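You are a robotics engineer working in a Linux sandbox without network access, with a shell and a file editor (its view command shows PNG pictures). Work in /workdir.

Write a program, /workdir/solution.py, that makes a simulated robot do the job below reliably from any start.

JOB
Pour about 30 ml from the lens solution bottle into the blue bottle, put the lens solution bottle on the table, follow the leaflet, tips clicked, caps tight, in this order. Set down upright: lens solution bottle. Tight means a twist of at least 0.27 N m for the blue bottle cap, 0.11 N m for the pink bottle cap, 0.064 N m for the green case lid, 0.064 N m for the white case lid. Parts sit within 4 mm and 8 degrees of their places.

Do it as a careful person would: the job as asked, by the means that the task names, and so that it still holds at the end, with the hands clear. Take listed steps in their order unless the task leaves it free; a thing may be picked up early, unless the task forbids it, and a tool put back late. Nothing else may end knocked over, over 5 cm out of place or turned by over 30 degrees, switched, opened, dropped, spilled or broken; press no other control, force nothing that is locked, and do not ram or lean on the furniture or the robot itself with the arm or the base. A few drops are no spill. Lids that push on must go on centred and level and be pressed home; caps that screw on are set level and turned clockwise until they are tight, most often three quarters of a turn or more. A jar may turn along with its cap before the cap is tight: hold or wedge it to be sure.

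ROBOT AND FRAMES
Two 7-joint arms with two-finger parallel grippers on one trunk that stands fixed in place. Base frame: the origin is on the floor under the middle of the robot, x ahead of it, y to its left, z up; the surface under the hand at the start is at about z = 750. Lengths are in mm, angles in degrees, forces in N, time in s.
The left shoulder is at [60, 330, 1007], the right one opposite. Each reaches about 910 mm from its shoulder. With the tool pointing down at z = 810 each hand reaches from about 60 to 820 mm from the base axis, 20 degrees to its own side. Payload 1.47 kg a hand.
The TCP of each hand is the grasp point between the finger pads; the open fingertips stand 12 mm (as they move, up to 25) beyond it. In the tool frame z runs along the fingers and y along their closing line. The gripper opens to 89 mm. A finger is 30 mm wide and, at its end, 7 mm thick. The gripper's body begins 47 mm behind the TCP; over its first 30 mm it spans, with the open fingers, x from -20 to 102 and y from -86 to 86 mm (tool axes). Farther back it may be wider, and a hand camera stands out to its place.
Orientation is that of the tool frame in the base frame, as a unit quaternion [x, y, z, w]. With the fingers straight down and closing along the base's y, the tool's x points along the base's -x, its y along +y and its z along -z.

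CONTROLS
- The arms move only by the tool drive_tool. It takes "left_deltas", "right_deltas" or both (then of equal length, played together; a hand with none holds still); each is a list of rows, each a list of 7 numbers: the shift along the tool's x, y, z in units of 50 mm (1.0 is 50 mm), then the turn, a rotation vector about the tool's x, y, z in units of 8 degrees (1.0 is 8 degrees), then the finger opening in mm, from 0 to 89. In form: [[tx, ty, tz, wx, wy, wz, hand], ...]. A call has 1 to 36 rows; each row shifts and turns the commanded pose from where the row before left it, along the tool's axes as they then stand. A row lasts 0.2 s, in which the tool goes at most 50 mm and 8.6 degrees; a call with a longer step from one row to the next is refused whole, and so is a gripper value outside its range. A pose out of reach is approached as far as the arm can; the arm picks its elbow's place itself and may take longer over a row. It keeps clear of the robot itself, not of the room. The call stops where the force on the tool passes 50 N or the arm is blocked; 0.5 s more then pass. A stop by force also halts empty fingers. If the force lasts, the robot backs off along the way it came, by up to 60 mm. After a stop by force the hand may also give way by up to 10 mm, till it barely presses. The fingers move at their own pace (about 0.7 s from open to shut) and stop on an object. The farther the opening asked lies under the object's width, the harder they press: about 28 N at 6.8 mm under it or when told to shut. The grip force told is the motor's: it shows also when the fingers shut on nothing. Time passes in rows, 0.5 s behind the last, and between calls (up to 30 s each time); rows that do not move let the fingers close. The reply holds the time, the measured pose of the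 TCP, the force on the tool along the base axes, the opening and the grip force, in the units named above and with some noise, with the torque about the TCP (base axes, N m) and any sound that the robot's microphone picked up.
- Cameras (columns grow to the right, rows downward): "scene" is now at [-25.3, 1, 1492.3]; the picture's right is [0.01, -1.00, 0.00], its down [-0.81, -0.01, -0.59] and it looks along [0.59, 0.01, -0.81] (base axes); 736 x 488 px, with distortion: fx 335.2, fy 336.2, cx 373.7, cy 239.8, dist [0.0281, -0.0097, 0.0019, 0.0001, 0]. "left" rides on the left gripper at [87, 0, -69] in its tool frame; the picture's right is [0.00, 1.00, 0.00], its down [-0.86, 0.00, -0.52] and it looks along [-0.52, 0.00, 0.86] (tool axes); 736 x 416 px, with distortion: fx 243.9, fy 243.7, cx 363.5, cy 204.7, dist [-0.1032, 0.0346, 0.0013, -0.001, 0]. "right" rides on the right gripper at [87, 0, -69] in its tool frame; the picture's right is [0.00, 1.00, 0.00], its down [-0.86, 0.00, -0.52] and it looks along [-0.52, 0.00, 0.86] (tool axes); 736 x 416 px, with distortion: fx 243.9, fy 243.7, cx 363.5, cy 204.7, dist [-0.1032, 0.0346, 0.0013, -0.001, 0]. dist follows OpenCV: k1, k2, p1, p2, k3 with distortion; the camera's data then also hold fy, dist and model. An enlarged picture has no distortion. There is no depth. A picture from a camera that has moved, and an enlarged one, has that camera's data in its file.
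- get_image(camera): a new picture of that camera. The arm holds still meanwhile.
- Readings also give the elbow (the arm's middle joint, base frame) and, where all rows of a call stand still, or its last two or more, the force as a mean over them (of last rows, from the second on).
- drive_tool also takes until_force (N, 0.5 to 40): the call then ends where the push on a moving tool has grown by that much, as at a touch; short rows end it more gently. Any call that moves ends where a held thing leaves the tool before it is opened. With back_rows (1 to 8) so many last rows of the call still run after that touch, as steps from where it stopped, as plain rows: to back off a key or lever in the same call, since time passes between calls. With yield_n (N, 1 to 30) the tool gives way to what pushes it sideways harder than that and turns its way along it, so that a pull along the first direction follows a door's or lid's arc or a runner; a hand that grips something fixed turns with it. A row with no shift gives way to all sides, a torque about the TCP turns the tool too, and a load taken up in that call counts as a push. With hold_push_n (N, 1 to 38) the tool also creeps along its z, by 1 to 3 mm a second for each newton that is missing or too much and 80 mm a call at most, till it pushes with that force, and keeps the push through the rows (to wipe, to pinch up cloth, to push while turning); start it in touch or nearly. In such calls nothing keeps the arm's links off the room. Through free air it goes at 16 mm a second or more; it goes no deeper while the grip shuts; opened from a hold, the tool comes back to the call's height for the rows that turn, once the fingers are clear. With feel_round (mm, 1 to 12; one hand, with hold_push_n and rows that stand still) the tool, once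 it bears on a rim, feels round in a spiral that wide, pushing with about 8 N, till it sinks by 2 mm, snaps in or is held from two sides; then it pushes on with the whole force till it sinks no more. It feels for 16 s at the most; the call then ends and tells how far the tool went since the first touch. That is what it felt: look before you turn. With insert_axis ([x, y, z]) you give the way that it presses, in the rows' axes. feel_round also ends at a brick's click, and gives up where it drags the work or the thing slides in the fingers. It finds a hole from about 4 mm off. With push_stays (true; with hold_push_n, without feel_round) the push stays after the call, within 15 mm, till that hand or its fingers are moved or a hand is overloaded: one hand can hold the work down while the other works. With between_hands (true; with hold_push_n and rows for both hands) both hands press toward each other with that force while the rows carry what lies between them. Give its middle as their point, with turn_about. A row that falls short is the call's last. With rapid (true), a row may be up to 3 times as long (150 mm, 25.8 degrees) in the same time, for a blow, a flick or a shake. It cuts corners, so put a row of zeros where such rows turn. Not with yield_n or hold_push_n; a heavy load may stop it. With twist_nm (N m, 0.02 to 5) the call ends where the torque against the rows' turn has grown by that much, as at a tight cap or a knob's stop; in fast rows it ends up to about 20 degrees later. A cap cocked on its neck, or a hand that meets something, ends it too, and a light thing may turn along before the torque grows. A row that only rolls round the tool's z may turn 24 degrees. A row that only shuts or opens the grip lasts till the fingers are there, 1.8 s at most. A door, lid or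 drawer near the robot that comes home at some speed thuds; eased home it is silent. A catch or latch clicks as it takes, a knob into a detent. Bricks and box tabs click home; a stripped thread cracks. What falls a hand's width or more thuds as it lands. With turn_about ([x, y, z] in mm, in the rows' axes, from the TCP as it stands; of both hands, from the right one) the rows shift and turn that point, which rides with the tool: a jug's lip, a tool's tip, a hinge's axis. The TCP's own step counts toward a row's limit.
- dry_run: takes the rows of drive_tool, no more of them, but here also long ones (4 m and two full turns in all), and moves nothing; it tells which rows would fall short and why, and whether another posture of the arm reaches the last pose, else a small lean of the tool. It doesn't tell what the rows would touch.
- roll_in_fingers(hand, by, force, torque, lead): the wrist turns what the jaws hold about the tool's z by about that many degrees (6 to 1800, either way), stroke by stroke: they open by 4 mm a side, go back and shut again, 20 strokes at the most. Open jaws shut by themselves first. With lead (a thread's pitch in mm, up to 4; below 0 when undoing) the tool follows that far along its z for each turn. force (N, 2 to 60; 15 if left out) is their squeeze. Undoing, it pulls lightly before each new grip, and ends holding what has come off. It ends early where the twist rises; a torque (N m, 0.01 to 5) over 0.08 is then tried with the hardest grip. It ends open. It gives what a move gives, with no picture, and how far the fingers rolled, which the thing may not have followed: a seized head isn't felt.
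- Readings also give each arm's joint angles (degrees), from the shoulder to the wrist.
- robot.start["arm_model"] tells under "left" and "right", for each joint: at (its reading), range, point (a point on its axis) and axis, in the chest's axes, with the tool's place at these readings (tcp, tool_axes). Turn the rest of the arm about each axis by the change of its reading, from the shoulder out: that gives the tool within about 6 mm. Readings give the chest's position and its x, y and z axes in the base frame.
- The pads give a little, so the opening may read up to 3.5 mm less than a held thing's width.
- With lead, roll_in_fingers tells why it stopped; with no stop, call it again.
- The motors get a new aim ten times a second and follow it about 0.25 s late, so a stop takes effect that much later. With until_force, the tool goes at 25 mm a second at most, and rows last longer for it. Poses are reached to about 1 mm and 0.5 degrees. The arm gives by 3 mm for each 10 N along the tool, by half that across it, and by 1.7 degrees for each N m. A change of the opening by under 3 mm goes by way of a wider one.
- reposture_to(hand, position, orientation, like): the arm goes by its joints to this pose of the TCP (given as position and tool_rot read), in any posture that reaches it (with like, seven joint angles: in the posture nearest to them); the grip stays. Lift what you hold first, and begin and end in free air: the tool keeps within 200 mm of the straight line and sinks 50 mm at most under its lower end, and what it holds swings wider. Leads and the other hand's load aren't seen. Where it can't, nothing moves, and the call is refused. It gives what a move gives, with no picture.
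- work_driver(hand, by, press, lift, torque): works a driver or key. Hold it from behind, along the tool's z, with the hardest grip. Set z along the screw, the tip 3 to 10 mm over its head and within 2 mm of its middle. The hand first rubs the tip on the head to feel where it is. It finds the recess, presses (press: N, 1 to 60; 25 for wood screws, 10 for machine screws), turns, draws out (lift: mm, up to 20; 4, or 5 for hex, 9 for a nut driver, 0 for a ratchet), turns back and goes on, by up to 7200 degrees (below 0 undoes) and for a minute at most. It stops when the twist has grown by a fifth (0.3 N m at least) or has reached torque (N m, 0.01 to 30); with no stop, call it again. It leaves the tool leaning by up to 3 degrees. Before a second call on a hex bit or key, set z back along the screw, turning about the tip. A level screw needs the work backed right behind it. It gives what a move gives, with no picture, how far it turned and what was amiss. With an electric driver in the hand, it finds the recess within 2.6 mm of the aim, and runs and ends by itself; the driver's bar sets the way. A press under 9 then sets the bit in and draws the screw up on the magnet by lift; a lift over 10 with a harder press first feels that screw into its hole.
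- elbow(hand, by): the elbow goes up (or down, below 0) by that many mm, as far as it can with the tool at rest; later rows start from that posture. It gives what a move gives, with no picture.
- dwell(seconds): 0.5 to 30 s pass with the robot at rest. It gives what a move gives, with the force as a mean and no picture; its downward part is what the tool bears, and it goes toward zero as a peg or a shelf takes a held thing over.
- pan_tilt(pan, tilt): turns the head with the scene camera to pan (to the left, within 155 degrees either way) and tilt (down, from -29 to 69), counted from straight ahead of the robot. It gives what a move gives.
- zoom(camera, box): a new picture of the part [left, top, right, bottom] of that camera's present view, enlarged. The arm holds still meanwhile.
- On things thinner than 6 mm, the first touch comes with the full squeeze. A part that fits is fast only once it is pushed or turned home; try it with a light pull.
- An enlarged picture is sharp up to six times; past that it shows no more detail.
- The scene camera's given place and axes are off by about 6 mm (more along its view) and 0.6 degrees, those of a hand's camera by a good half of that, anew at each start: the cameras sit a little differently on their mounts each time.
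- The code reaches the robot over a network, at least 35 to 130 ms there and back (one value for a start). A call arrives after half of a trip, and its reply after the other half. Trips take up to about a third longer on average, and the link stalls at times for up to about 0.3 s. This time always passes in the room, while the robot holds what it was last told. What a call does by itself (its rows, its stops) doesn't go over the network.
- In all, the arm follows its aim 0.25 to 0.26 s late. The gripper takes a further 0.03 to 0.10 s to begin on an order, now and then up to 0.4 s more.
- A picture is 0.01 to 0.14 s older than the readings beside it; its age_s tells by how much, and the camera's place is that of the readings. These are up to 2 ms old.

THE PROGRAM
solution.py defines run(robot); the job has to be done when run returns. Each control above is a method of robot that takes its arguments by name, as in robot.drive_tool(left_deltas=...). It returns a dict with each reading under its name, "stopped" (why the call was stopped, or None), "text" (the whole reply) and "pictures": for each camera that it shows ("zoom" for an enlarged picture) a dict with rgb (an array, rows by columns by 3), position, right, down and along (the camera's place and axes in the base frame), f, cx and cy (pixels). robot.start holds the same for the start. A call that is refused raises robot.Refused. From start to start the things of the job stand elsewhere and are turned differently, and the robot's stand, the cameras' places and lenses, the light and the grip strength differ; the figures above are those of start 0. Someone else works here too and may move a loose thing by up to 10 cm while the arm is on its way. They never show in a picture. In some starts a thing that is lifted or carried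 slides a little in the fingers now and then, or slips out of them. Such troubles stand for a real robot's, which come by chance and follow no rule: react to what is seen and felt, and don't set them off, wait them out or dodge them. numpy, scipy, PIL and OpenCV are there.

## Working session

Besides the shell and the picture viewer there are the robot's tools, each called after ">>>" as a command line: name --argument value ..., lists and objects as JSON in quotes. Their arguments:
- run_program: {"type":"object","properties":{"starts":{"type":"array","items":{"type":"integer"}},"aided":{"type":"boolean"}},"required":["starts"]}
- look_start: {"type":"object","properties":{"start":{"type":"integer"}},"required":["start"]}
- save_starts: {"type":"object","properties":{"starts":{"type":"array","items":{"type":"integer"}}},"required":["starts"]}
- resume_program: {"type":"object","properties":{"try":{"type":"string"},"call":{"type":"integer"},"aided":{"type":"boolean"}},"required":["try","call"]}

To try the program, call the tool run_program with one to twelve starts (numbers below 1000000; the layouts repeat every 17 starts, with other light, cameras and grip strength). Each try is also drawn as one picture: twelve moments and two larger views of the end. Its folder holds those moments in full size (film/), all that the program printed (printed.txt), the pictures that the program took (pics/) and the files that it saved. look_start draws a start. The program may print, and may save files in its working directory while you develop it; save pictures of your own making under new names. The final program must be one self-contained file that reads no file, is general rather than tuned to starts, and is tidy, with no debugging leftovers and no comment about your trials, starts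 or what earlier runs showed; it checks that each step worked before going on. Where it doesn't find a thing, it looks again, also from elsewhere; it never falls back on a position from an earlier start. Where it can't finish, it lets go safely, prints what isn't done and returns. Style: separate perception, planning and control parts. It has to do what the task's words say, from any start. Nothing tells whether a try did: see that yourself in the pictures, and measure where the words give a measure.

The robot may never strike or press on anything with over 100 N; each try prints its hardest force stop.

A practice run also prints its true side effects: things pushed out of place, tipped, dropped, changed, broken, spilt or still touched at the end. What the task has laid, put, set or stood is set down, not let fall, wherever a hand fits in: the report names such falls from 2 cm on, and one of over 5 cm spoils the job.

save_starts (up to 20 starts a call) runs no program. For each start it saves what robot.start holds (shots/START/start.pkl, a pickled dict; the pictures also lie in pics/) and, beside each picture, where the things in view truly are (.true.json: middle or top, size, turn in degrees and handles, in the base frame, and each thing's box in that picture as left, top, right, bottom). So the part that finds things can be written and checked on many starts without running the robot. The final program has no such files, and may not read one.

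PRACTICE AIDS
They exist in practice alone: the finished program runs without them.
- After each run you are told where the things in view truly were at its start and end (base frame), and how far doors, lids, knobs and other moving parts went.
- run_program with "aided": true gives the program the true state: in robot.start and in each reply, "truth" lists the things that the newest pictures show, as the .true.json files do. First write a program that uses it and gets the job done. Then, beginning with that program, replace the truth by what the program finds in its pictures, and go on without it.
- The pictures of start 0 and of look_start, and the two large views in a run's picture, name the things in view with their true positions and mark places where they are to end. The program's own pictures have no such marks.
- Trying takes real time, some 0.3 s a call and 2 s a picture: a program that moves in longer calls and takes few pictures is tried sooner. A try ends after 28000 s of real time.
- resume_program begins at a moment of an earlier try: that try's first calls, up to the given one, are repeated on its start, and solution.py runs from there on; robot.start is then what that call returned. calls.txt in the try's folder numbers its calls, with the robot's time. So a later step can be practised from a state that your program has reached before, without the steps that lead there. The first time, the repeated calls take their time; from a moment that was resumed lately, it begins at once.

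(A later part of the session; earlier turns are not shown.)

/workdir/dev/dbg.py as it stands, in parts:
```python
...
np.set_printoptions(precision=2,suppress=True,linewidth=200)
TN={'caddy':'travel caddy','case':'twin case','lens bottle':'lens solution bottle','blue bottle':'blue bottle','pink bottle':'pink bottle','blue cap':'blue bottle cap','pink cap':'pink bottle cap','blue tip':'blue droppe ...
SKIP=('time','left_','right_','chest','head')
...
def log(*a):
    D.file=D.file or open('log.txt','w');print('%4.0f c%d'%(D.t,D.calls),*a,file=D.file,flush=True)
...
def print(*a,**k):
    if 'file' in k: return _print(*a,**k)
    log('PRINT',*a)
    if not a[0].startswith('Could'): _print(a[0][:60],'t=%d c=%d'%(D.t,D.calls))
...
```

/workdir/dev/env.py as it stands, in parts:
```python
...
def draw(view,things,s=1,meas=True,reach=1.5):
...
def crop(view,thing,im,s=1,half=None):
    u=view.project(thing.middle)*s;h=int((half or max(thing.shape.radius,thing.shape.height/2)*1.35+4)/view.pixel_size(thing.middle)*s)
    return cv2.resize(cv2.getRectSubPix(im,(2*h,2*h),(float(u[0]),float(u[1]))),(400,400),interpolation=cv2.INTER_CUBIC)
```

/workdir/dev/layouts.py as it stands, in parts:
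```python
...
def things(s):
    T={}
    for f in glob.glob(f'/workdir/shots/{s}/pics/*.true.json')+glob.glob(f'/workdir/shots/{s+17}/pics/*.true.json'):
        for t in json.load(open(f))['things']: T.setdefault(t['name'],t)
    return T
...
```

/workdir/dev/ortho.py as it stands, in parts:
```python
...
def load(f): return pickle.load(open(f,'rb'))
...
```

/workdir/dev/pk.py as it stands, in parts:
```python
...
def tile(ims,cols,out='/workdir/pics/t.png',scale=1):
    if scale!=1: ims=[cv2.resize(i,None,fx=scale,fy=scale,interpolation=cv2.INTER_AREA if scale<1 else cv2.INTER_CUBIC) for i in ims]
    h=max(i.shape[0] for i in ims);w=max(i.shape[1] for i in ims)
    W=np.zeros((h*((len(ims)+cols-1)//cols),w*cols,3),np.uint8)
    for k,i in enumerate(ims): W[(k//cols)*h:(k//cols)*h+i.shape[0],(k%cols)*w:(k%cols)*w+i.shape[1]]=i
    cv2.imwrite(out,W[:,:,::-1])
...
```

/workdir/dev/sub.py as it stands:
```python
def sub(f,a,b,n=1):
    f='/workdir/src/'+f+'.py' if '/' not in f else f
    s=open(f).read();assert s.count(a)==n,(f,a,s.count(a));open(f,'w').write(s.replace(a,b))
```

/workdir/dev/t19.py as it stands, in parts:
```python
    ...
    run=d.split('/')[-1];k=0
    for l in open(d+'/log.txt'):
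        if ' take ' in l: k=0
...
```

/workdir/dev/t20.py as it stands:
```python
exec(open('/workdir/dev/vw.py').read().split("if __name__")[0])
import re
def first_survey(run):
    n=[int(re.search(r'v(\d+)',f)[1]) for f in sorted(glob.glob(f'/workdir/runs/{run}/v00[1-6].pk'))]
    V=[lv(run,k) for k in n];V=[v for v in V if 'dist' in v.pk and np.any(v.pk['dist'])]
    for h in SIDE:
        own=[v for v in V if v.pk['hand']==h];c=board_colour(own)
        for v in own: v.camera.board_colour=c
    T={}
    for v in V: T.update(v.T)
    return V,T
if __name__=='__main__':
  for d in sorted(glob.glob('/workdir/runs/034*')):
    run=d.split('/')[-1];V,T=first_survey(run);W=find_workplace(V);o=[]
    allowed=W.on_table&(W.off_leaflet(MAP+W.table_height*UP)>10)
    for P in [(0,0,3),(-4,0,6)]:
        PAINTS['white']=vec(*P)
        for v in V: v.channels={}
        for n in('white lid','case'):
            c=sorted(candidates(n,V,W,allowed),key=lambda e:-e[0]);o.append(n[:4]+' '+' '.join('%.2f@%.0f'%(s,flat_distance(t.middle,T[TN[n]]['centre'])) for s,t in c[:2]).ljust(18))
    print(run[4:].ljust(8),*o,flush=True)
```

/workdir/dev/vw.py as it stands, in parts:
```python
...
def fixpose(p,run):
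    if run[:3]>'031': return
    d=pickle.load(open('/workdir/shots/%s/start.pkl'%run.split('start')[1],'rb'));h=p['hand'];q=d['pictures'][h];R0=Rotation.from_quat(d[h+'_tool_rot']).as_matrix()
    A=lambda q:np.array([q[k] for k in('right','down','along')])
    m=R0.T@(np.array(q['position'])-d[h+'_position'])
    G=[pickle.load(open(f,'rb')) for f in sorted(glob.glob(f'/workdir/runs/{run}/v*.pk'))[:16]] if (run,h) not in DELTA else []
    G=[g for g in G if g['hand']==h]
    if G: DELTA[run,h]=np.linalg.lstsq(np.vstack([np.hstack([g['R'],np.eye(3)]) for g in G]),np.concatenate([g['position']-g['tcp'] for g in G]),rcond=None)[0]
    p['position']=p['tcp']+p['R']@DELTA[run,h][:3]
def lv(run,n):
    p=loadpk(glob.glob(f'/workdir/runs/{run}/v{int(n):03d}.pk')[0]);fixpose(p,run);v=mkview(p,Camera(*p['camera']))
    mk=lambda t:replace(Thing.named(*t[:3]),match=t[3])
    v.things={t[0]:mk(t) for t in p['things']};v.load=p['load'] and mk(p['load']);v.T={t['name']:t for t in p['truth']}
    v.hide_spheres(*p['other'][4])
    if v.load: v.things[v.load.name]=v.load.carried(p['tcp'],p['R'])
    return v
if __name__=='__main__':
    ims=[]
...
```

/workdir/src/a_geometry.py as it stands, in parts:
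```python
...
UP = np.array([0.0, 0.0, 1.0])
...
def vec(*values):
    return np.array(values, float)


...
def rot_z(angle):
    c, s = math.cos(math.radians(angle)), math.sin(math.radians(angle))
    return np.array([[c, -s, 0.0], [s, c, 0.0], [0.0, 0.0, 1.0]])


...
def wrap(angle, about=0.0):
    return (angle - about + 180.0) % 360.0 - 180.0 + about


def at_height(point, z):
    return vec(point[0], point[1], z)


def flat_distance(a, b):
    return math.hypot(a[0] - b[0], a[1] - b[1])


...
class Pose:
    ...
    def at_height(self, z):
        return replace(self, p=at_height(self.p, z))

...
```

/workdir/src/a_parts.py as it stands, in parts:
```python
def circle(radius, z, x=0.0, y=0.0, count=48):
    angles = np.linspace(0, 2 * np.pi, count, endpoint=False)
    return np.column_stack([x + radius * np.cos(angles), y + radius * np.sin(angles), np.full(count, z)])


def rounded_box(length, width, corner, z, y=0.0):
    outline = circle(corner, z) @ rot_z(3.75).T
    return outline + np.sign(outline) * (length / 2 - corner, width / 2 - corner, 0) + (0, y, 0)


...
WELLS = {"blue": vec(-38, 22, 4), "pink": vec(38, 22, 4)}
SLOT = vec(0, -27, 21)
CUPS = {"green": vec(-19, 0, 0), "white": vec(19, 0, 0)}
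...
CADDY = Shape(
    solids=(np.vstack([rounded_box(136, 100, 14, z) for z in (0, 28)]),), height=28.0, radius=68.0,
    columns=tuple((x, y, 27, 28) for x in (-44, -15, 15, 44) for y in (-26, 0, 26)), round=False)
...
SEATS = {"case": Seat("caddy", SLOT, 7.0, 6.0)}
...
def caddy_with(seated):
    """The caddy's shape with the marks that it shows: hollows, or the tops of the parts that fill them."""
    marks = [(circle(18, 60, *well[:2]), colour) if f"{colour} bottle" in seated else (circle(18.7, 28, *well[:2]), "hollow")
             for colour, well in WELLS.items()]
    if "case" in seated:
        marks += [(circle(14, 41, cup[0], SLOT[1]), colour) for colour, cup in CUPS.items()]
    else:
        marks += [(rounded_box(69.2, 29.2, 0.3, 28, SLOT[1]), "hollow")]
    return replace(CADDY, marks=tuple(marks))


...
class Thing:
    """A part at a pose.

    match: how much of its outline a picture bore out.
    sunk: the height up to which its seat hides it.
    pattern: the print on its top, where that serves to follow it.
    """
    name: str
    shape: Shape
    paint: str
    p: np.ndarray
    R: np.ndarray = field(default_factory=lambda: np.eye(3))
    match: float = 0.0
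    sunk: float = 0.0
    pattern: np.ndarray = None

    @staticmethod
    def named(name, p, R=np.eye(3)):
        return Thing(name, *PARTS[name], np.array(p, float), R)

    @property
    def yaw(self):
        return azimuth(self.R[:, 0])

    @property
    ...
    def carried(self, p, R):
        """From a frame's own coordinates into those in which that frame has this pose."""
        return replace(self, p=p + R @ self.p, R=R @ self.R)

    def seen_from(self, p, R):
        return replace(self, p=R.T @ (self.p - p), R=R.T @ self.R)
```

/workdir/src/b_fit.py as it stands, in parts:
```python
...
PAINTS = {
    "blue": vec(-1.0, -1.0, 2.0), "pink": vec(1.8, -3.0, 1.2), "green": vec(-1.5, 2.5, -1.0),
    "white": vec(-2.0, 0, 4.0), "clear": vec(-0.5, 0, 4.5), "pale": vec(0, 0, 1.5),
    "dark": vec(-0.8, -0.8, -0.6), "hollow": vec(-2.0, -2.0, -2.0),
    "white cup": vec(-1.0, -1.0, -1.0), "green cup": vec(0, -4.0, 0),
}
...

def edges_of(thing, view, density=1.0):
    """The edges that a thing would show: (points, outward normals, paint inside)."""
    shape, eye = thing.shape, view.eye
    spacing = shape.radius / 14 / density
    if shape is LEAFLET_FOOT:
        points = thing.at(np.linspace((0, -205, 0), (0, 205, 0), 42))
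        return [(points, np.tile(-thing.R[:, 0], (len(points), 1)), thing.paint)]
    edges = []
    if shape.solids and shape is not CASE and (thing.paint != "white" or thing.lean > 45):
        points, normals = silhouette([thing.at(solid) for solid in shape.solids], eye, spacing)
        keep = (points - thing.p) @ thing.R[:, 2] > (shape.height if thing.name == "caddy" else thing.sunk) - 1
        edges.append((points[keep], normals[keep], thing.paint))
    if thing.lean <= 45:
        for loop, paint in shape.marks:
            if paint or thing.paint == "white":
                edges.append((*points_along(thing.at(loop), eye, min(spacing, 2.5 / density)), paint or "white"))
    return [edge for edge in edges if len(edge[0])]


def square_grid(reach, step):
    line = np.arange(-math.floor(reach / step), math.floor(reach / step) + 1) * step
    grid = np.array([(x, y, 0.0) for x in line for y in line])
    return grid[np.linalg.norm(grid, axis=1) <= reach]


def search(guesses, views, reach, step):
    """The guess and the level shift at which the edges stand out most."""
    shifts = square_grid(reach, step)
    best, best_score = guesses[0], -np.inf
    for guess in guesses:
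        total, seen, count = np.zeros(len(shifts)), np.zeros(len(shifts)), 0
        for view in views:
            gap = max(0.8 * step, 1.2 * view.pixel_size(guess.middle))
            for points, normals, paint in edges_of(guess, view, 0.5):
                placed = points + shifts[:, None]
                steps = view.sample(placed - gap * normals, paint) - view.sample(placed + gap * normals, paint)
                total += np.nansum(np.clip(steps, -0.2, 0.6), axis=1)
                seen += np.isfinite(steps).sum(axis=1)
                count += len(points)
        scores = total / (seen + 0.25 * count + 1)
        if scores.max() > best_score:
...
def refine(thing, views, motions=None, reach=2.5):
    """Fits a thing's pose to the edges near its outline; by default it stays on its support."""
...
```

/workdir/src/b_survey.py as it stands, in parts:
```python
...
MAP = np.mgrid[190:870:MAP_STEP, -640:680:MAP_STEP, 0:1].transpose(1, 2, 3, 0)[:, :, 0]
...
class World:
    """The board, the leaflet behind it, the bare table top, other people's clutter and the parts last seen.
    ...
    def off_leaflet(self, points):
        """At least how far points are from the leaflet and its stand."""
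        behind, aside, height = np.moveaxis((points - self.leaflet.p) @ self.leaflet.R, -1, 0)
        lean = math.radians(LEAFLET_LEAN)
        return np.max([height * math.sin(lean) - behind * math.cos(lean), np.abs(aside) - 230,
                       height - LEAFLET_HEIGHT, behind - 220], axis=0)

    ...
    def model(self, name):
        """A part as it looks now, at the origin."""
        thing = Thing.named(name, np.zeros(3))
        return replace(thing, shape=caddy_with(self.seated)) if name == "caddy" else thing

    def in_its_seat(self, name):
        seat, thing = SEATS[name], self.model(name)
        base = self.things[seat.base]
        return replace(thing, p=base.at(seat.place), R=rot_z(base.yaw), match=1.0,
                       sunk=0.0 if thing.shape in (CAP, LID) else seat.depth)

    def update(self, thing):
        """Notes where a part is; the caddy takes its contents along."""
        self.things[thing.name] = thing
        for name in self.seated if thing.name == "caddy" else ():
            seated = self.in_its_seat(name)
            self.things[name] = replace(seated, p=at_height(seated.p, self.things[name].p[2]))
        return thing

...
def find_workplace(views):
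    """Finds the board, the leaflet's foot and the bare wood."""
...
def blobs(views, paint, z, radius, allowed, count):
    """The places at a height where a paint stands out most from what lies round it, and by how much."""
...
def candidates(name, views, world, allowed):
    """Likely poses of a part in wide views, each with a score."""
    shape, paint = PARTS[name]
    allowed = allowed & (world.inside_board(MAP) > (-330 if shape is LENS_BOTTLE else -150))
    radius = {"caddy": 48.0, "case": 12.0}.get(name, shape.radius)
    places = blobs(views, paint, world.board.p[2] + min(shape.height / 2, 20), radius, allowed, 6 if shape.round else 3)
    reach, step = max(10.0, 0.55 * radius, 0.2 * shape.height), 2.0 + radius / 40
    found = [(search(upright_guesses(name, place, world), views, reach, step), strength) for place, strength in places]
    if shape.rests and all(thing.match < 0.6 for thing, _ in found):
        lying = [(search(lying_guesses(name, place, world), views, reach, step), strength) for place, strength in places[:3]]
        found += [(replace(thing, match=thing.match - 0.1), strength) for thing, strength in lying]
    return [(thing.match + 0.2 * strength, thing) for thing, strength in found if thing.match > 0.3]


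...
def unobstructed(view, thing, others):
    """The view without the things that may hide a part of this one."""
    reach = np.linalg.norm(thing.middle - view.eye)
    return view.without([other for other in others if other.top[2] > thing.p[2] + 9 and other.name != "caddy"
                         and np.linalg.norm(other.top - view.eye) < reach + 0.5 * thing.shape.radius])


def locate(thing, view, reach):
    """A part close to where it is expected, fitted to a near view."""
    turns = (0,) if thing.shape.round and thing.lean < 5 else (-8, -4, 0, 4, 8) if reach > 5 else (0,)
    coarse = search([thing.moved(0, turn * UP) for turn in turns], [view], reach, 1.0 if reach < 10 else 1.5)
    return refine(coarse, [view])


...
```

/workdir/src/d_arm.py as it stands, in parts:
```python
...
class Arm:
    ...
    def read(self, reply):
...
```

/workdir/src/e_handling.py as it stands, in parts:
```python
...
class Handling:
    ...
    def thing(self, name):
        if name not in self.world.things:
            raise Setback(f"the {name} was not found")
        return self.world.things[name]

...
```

```bash
cd /workdir; cp -r src dev/src_035; cat > dev/e1.py <<'EOF'
exec(open('/workdir/dev/sub.py').read())
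sub('a_parts','''    """The caddy's shape with the marks that it shows: hollows, or the tops of the parts that fill them."""
    marks = [(circle(18, 60, *well[:2]), colour) if f"{colour} bottle" in seated else (circle(18.7, 28, *well[:2]), "hollow")
             for colour, well in WELLS.items()]
    if "case" in seated:
        marks += [(circle(14, 41, cup[0], SLOT[1]), colour) for colour, cup in CUPS.items()]
    else:
        marks += [(rounded_box(69.2, 29.2, 0.3, 28, SLOT[1]), "hollow")]
    return replace(CADDY, marks=tuple(marks))
''','''    """The caddy's shape, marked with the rims of the hollows that are still empty."""
    rims = {f"{colour} bottle": circle(18.7, 28, *well[:2]) for colour, well in WELLS.items()}
    rims["case"] = rounded_box(69.2, 29.2, 0.3, 28, SLOT[1])
    return replace(CADDY, marks=tuple((rim, "hollow") for name, rim in rims.items() if name not in seated))
''')
sub('a_parts','''    pattern: the print on its top, where that serves to follow it.
''','''    pattern: the print on its top, where that serves to follow it.
    cargo: the parts seated in it, in its own frame.
''')
sub('a_parts','''    pattern: np.ndarray = None
''','''    pattern: np.ndarray = None
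    cargo: tuple = ()
''')
sub('b_fit','''def edges_of(thing, view, density=1.0):
    """The edges that a thing would show: (points, outward normals, paint inside)."""
    shape, eye = thing.shape, view.eye
    spacing''','''def own_edges(thing, eye, density):
    shape = thing.shape
    spacing''')
sub('b_fit','''paint or "white"))
    return [edge for edge in edges if len(edge[0])]
''','''paint or "white"))
    return edges


def clear_of(columns, points, eye):
    """Which points an eye above them sees past some upright cylinders (x, y, radius, top)."""
    columns = np.reshape(columns, (-1, 4))
    sight, to_axis = (eye - points)[:, None], columns[:, :2] - points[:, None, :2]
    to_top = (columns[:, 3] - points[:, 2:]) / sight[..., 2]
    nearest = np.clip(np.sum(sight[..., :2] * to_axis, axis=-1) / np.sum(sight[..., :2] ** 2, axis=-1), 0, to_top)
    gaps = np.linalg.norm(to_axis - nearest[..., None] * sight[..., :2], axis=-1) - columns[:, 2]
    return np.all((to_top <= 0) | (gaps > 2.0), axis=1)


def edges_of(thing, view, density=1.0):
    """The edges that a thing and its cargo would show: (points, outward normals, paint inside)."""
    cargo = {part: part.columns for part in (part.carried(thing.p, thing.R) for part in thing.cargo)}
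    edges = []
    for part in (thing, *cargo):
        columns = [column for other in cargo if other is not part for column in cargo[other]]
        for points, normals, paint in own_edges(part, view.eye, density if part is thing else 0.4 * density):
            clear = clear_of(columns, points, view.eye) if columns else slice(None)
            edges.append((points[clear], normals[clear], paint))
    return [edge for edge in edges if len(edge[0])]
''')
EOF
python3 dev/e1.py
cat > dev/t21.py <<'EOF'
# caddy near views: own edges with masks vs cargo, paints
exec(open('/workdir/dev/vw.py').read().split("if __name__")[0])
import re
def seated_of(v):
    c=v.things['caddy'];W=World(None,None);W.things=dict(v.things);out=[]
    for n in ("blue bottle","pink bottle","blue tip","pink tip","blue cap","pink cap","case","green lid","white lid"):
        if n in v.things and (not v.load or v.load.name!=n) and (SEATS[n].base=='caddy' or SEATS[n].base in out) and flat_distance(W.in_its_seat(n).p,v.things[n].p)<15: out.append(n)
    return out
def full(v):
    s=seated_of(v);c=v.things['caddy'];W=World(None,None);W.things=dict(v.things)
    for n in s: W.things[n]=replace(W.things[n],sunk=W.in_its_seat(n).sunk)
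    return replace(c,shape=caddy_with(s),cargo=tuple(W.things[n].seen_from(c.p,c.R) for n in s)),s
if __name__=='__main__':
  res={}
  for d in sorted(glob.glob('/workdir/runs/035*')):
    run=d.split('/')[-1]
    for l in open(d+'/log.txt'):
        m=re.search(r'v(\d+) see caddy',l)
        if not m or int(m[1])>186: continue
        v=lv(run,m[1]);c,s=full(v);T=v.T[TN['caddy']];o=[]
        kind=('pre%d'%len(s) if v.load else 'post')
        for key,P,mask in [('old',(-.8,-.8,-.6),1),('new',(-2,0,1),1),('mix',(-1.6,-.4,.5),1),('oldc',(-.8,-.8,-.6),0),('newc',(-2,0,1),0),('mixc',(-1.6,-.4,.5),0)]:
            PAINTS['dark']=vec(*P);v.channels={}
            f=locate(replace(c,cargo=()) if mask else c,unobstructed(v,c,[t for n,t in v.things.items() if n!='caddy' and (mask or n not in s)]),12)
            res.setdefault((kind,key),[]).append((f.match,flat_distance(f.middle,T['centre']),abs(wrap(f.yaw-T['yaw']))))
  for k,r in sorted(res.items()):
    r=np.array(r);print(k,len(r),'match min/mean %.2f %.2f'%(r[:,0].min(),r[:,0].mean()),'err rms/max %.2f %.2f'%(np.sqrt((r[:,1]**2).mean()),r[:,1].max()),'yaw %.2f %.2f'%(np.sqrt((r[:,2]**2).mean()),r[:,2].max()))
EOF
time python3 dev/t21.py
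```

```text
('post', 'mix') 23 match min/mean 0.55 0.89 err rms/max 0.80 1.30 yaw 0.43 0.94
('post', 'mixc') 23 match min/mean 0.47 0.71 err rms/max 0.60 1.06 yaw 0.56 1.19
('post', 'new') 23 match min/mean 0.83 0.94 err rms/max 0.80 1.31 yaw 0.43 0.93
('post', 'newc') 23 match min/mean 0.49 0.71 err rms/max 0.59 1.07 yaw 0.58 1.41
('post', 'old') 23 match min/mean 0.28 0.76 err rms/max 3.85 10.55 yaw 1.31 5.87
('post', 'oldc') 23 match min/mean 0.46 0.68 err rms/max 0.60 1.05 yaw 0.56 1.20
('pre0', 'mix') 12 match min/mean 0.85 0.94 err rms/max 0.54 0.76 yaw 0.36 0.58
('pre0', 'mixc') 12 match min/mean 0.85 0.94 err rms/max 0.54 0.76 yaw 0.36 0.58
('pre0', 'new') 12 match min/mean 0.87 0.95 err rms/max 0.54 0.77 yaw 0.36 0.58
('pre0', 'newc') 12 match min/mean 0.87 0.95 err rms/max 0.54 0.77 yaw 0.36 0.58
('pre0', 'old') 12 match min/mean 0.80 0.93 err rms/max 0.54 0.76 yaw 0.36 0.58
('pre0', 'oldc') 12 match min/mean 0.80 0.93 err rms/max 0.54 0.76 yaw 0.36 0.58
('pre1', 'mix') 12 match min/mean 0.83 0.91 err rms/max 0.51 0.75 yaw 0.39 0.64
('pre1', 'mixc') 12 match min/mean 0.82 0.87 err rms/max 0.50 0.69 yaw 0.40 0.67
('pre1', 'new') 12 match min/mean 0.85 0.91 err rms/max 0.52 0.75 yaw 0.40 0.64
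('pre1', 'newc') 12 match min/mean 0.84 0.88 err rms/max 0.51 0.68 yaw 0.40 0.68
('pre1', 'old') 12 match min/mean 0.79 0.88 err rms/max 0.52 0.75 yaw 0.39 0.63
('pre1', 'oldc') 12 match min/mean 0.78 0.85 err rms/max 0.51 0.69 yaw 0.40 0.67
('pre6', 'mix') 14 match min/mean 0.77 0.94 err rms/max 0.55 0.85 yaw 0.50 0.96
('pre6', 'mixc') 14 match min/mean 0.52 0.82 err rms/max 0.54 0.99 yaw 0.63 1.29
('pre6', 'new') 14 match min/mean 0.76 0.95 err rms/max 0.55 0.86 yaw 0.51 0.96
('pre6', 'newc') 14 match min/mean 0.52 0.82 err rms/max 0.54 0.98 yaw 0.63 1.29
('pre6', 'old') 14 match min/mean 0.70 0.93 err rms/max 0.54 0.79 yaw 0.49 0.95
('pre6', 'oldc') 14 match min/mean 0.52 0.81 err rms/max 0.54 1.00 yaw 0.63 1.28
real	0m24.802s
user	0m31.313s
sys	0m0.096s
```

```bash
cd /workdir; cat > dev/t22.py <<'EOF'
# wide surveys with a filled caddy
exec(open('/workdir/dev/t21.py').read().split("if __name__=='__main__':\n  res")[0])
exec(open('/workdir/dev/t20.py').read().split("import re")[1].split("if __name__")[0])
def wide_groups(run):
    G=[];cur=[]
    for f in sorted(glob.glob(f'/workdir/runs/{run}/v*.pk')):
        n=int(f[-6:-3]);p=pickle.load(open(f,'rb'))
        if n>6 and 'dist' in p and np.any(p['dist']) and not(p['load'] and p['load'][0]=='lens bottle'): cur.append(n)
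        else:
            if len(cur)>2: G.append(cur)
            cur=[]
    return G+[cur]*(len(cur)>2)
def oldshape(seated):
    marks=[(circle(18,60,*well[:2]),c) if f"{c} bottle" in seated else (circle(18.7,28,*well[:2]),"hollow") for c,well in WELLS.items()]
    marks+=[(circle(14,41,cup[0],SLOT[1]),c) for c,cup in CUPS.items()] if "case" in seated else [(rounded_box(69.2,29.2,0.3,28,SLOT[1]),"hollow")]
    return replace(CADDY,marks=tuple(marks))
if __name__=='__main__':
  for d in sorted(glob.glob('/workdir/runs/03[45]*')):
    run=d.split('/')[-1];G=wide_groups(run)
    if not G: continue
    V,T=first_survey(run);W=find_workplace(V);allowed=W.on_table&(W.off_leaflet(MAP+W.table_height*UP)>10);last=None
    for g in G:
        V=[lv(run,n) for n in g];T={}
        for v in V: T.update(v.T)
        c,s=full(V[0]);o=[]
        if not s or s==last: continue
        last=s
        for key,P,m in [('old',(-.8,-.8,-.6),replace(c,shape=oldshape(s),cargo=())),('new',(-2,0,1),replace(c,shape=oldshape(s),cargo=())),('cargo',(-2,0,1),c)]:
            PAINTS['dark']=vec(*P)
            for v in V: v.channels={}
            W.model=lambda n:replace(m,p=np.zeros(3),R=np.eye(3));t0=time.time()
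            cs=sorted(candidates('caddy',V,W,allowed),key=lambda e:-e[0]);t=T[TN['caddy']]
            o.append(key+' '+' '.join('%.2f@%.0f/%.0f'%(x,flat_distance(f.middle,t['centre']),abs(wrap(f.yaw-t['yaw']))) for x,f in [(x,refine(f,V,reach=4)) for x,f in cs[:2]]).ljust(24)+'%.0fs'%(time.time()-t0))
        print(run[2:].ljust(10),len(g),len(s),*o,flush=True)
EOF
time python3 dev/t22.py
```

```text
4_start0   4 8 old                         2s new                         2s cargo                         4s
4_start0   6 9 old                         4s new                         4s cargo                         7s
4_start1   6 1 old 0.93@1/0                2s new 0.90@1/0                1s cargo 0.95@1/0                2s
4_start1   3 8 old                         2s new                         2s cargo 0.42@53/74              4s
4_start10  41 2 old 0.83@1/0                10s new 0.80@1/0                10s cargo 0.88@1/0                10s
4_start11  3 8 old 0.62@1/1                1s new 0.59@0/1                1s cargo 0.86@1/0                2s
4_start2   6 3 old 0.52@1/0                1s new 0.52@1/1                1s cargo 0.57@1/0                2s
4_start3   3 6 old                         2s new                         2s cargo 0.41@48/65              3s
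4_start3   3 8 old 0.35@563/136            2s new                         2s cargo                         3s
4_start4   3 8 old                         1s new                         1s cargo                         2s
4_start5   6 1 old 0.80@1/0                1s new 0.77@1/0                1s cargo 0.80@1/0                2s
4_start5   3 8 old                         2s new                         2s cargo                         3s
4_start6   6 2 old                         1s new                         1s cargo                         2s
4_start6   3 8 old                         2s new                         2s cargo                         4s
4_start7   6 1 old 0.92@1/0                1s new 0.90@1/0                1s cargo 0.95@1/0                2s
4_start7   3 7 old                         2s new                         2s cargo                         4s
4_start7   3 8 old 0.45@2/0                2s new 0.42@2/0                2s cargo 0.75@2/1                4s
4_start8   18 5 old 0.73@0/0                5s new 0.74@0/0                4s cargo 0.89@1/0                7s
4_start9   3 8 old                         2s new                         2s cargo                         4s
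5_start10  5 2 old 0.70@1/1                1s new 0.67@1/1                1s cargo 0.73@1/1                1s
5_start12  6 6 old 0.79@1/0                3s new 0.81@1/0                3s cargo 0.96@1/1                6s
5_start13  3 6 old 0.48@0/1                2s new 0.46@0/1                2s cargo 0.52@0/0                4s
5_start15  6 2 old 0.70@1/0                2s new 0.74@1/0                1s cargo 0.82@0/0                2s
5_start16  6 8 old                         3s new                         3s cargo                         6s
5_start17  4 8 old                         2s new                         2s cargo                         3s
5_start18  6 2 old 0.47@1/0                2s new 0.46@1/0                1s cargo 0.51@1/1                2s
5_start18  6 3 old 0.49@1/0                2s new 0.47@1/0                2s cargo 0.51@1/1                2s
5_start22  6 2 old 0.75@1/0                1s new 0.74@1/0                1s cargo 0.80@1/0                2s
5_start3   3 6 old                         1s new                         1s cargo                         2s
5_start3   6 8 old                         2s new                         2s cargo 0.40@13/17              5s
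5_start7   6 5 old 0.76@1/0                1s new 0.72@1/0                1s cargo 0.89@1/0                2s
real	5m1.047s
user	5m19.367s
sys	0m1.560s
```

```bash
cd /workdir; cat > dev/t23.py <<'EOF'
exec(open('/workdir/dev/t22.py').read().split("if __name__=='__main__':\n  for d in sorted(glob.glob('/workdir/runs/03[45]")[0])
PAINTS['dark']=vec(-2,0,1);ims=[]
for run,k in [('034_start0',-1),('034_start6',0),('035_start16',0),('035_start3',0)]:
    g=wide_groups(run)[k]
    V0,T=first_survey(run);W=find_workplace(V0);allowed=W.on_table&(W.off_leaflet(MAP+W.table_height*UP)>10)
    V=[lv(run,n) for n in g];T={}
    for v in V: T.update(v.T)
    c,s=full(V[0]);t=T[TN['caddy']];c=replace(c,p=at_height(t['centre'],758),R=rot_z(t['yaw']))
    print(run,g,t['centre'],[(p[:2],round(x,2)) for p,x in blobs(V,'dark',772,48,allowed,3)],search([c],V,4,2).match,[round(search([c],[v],4,2).match,2) for v in V])
    for v in sorted(V,key=lambda v:flat_distance(v.eye,c.p))[:3]: ims.append(crop(v,c,draw(v,[c],2,False),2,130))
tile(ims,6)
EOF
python3 dev/t23.py
```

```text
034_start0 [150, 151, 152, 153, 154, 155] [526.0, -55.0, 772.0] [(array([482., -12.]), np.float32(0.43)), (array([530., -96.]), np.float32(0.27)), (array([702., 332.]), np.float32(0.09))] 0.8039349114460349 [np.float64(0.72), np.float64(0.87), np.float64(0.89), np.float64(0.87), np.float64(0.88), np.float64(0.91)]
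034_start6 [75, 76, 77, 78, 79, 80] [317.0, -65.0, 772.0] [(array([326., -28.]), np.float32(0.74))] 0.5945853812342576 [np.float64(0.63), np.float64(0.54), np.float64(0.6), np.float64(0.76), np.float64(0.68), np.float64(0.78)]
035_start16 [120, 121, 122, 123, 124, 125] [284.0, -45.0, 772.0] [(array([266., -96.]), np.float32(0.27)), (array([686., 388.]), np.float32(0.08))] 0.6695612832138595 [np.float64(0.8), np.float64(0.54), np.float64(0.81), np.float64(0.81), np.float64(0.73), np.float64(0.71)]
035_start3 [123, 124, 125] [548.0, -151.0, 772.0] [(array([ 510., -164.]), np.float32(0.41)), (array([ 218., -312.]), np.float32(0.26)), (array([ 862., -304.]), np.float32(0.14))] 0.6155314983106127 [np.float64(0.71), np.float64(0.66), np.float64(0.02)]
```

View /workdir/pics/t.png

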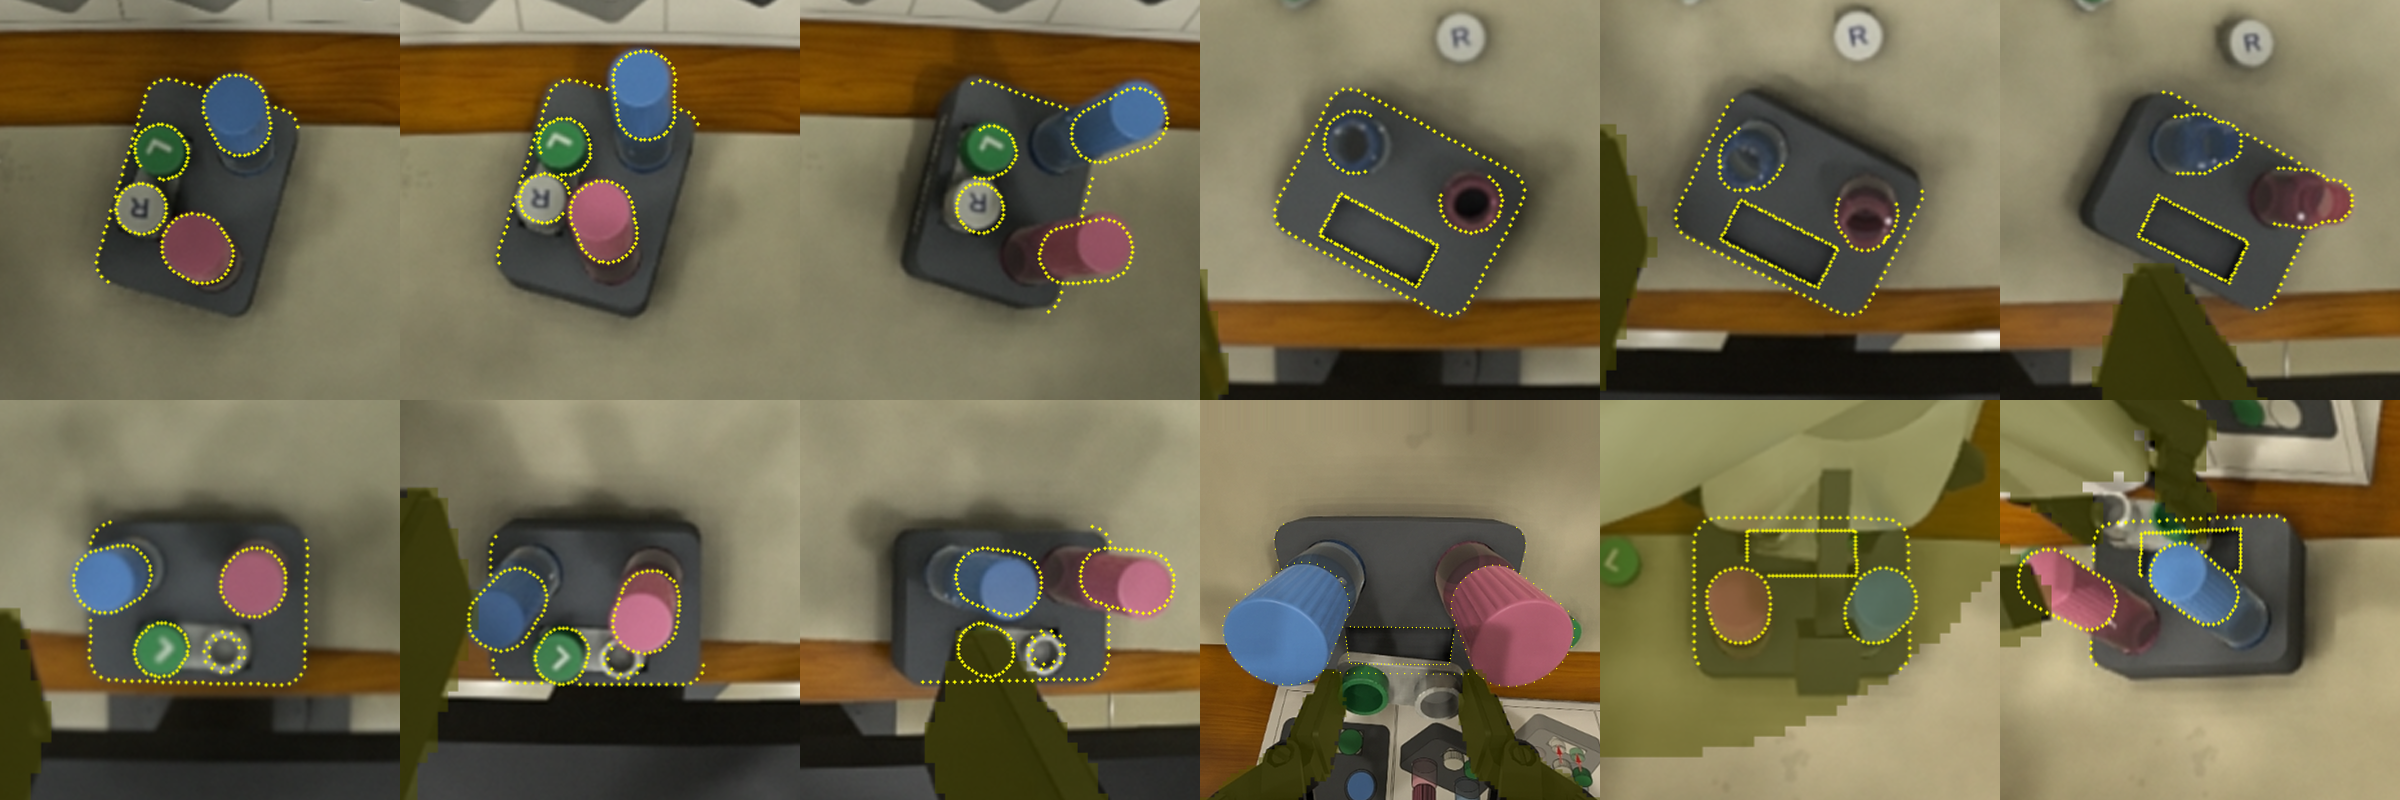

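```bash
cd /workdir; cat > dev/e2.py <<'EOF'
exec(open('/workdir/dev/sub.py').read())
sub('b_fit','"dark": vec(-0.8, -0.8, -0.6)','"dark": vec(-2.0, 0, 1.0)')
sub('b_survey','''        thing = Thing.named(name, np.zeros(3))
        return replace(thing, shape=caddy_with(self.seated)) if name == "caddy" else thing
''','''        thing = Thing.named(name, np.zeros(3))
        if name != "caddy" or not self.seated:
            return thing
        caddy = self.things[name]
        cargo = tuple(self.things[seated].seen_from(caddy.p, caddy.R) for seated in self.seated)
        return replace(thing, shape=caddy.shape, cargo=cargo)
''')
sub('b_survey','''        self.things[thing.name] = thing
        for name in self.seated if''','''        self.things[thing.name] = replace(thing, cargo=())
        for name in self.seated if''')
sub('b_survey','''    reach, step = max(10.0, 0.55 * radius, 0.2 * shape.height), 2.0 + radius / 40
''','''    reach, step = max(10.0, 0.55 * radius, 0.2 * shape.height), 2.0 + radius / 40
    if world.model(name).cargo:
        places, reach, step = places[:2], shape.radius, 4.0
''')
EOF
python3 dev/e2.py
cat > dev/t24.py <<'EOF'
exec(open('/workdir/dev/t22.py').read().split("if __name__=='__main__':\n  for d in sorted(glob.glob('/workdir/runs/03[45]")[0])
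for d in sorted(glob.glob('/workdir/runs/%s*'%sys.argv[1])):
    run=d.split('/')[-1];G=wide_groups(run)
    if not G: continue
    V,T=first_survey(run);W=find_workplace(V);allowed=W.on_table&(W.off_leaflet(MAP+W.table_height*UP)>10);last=None
    for g in G:
        V=[lv(run,n) for n in g[-6:]];T={}
        for v in V: T.update(v.T)
        c,s=full(V[0]);o=[]
        if not s or s==last: continue
        last=s
        W.model=lambda n:replace(c,p=np.zeros(3),R=np.eye(3));t0=time.time()
        cs=sorted(candidates('caddy',V,W,allowed),key=lambda e:-e[0]);t=T[TN['caddy']]
        o.append(' '.join('%.2f@%.0f/%.0f'%(x,flat_distance(f.middle,t['centre']),abs(wrap(f.yaw-t['yaw']))) for x,f in [(x,refine(f,V,reach=4)) for x,f in cs[:2]]).ljust(24)+'%.0fs'%(time.time()-t0))
        print(run[2:].ljust(10),len(g),len(s),*o,flush=True)
EOF
(OMP_NUM_THREADS=1 python3 dev/t24.py 034 > /tmp/a.txt 2>&1 &  OMP_NUM_THREADS=1 python3 dev/t24.py 035 >/tmp/b.txt 2>&1; wait); cat /tmp/a.txt /tmp/b.txt
```

```text
4_start0   4 8 0.60@5/1                6s
4_start0   6 9 0.88@1/0 0.85@1/0       9s
4_start1   6 1 0.97@1/0                4s
4_start1   3 8 0.63@1/0 0.54@1/0       5s
4_start10  41 2 0.93@0/0 0.35@527/17    9s
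4_start11  3 8 0.86@1/0                7s
4_start2   6 3 0.86@1/0                6s
4_start3   3 6 0.84@0/0 0.82@0/0       8s
4_start3   3 8 0.78@1/1                8s
4_start4   3 8 0.75@1/1 0.68@1/1       9s
4_start5   6 1 0.93@1/0                7s
4_start5   3 8 0.72@1/1                9s
4_start6   6 2 0.80@0/1                6s
4_start6   3 8 0.71@2/1                8s
4_start7   6 1 0.97@1/0                7s
4_start7   3 7 0.79@0/0                8s
4_start7   3 8 0.74@2/1 0.71@2/1       8s
4_start8   18 5 0.96@1/0                7s
4_start9   3 8 0.73@0/0 0.64@0/0       8s
5_start10  5 2 0.89@1/1                3s
5_start12  6 6 1.03@1/1                8s
5_start13  3 6 0.65@0/0                4s
5_start15  6 2 0.86@0/0                4s
5_start16  6 8 0.74@1/0                10s
5_start17  4 8 0.77@1/1 0.70@1/1       9s
5_start18  6 2 0.93@1/1                5s
5_start18  6 3 0.93@1/1                7s
5_start22  6 2 0.87@1/0                6s
5_start3   3 6 0.66@0/0                8s
5_start3   6 8 0.89@1/0 0.88@1/0       16s
5_start7   6 5 0.94@1/0                8s
```

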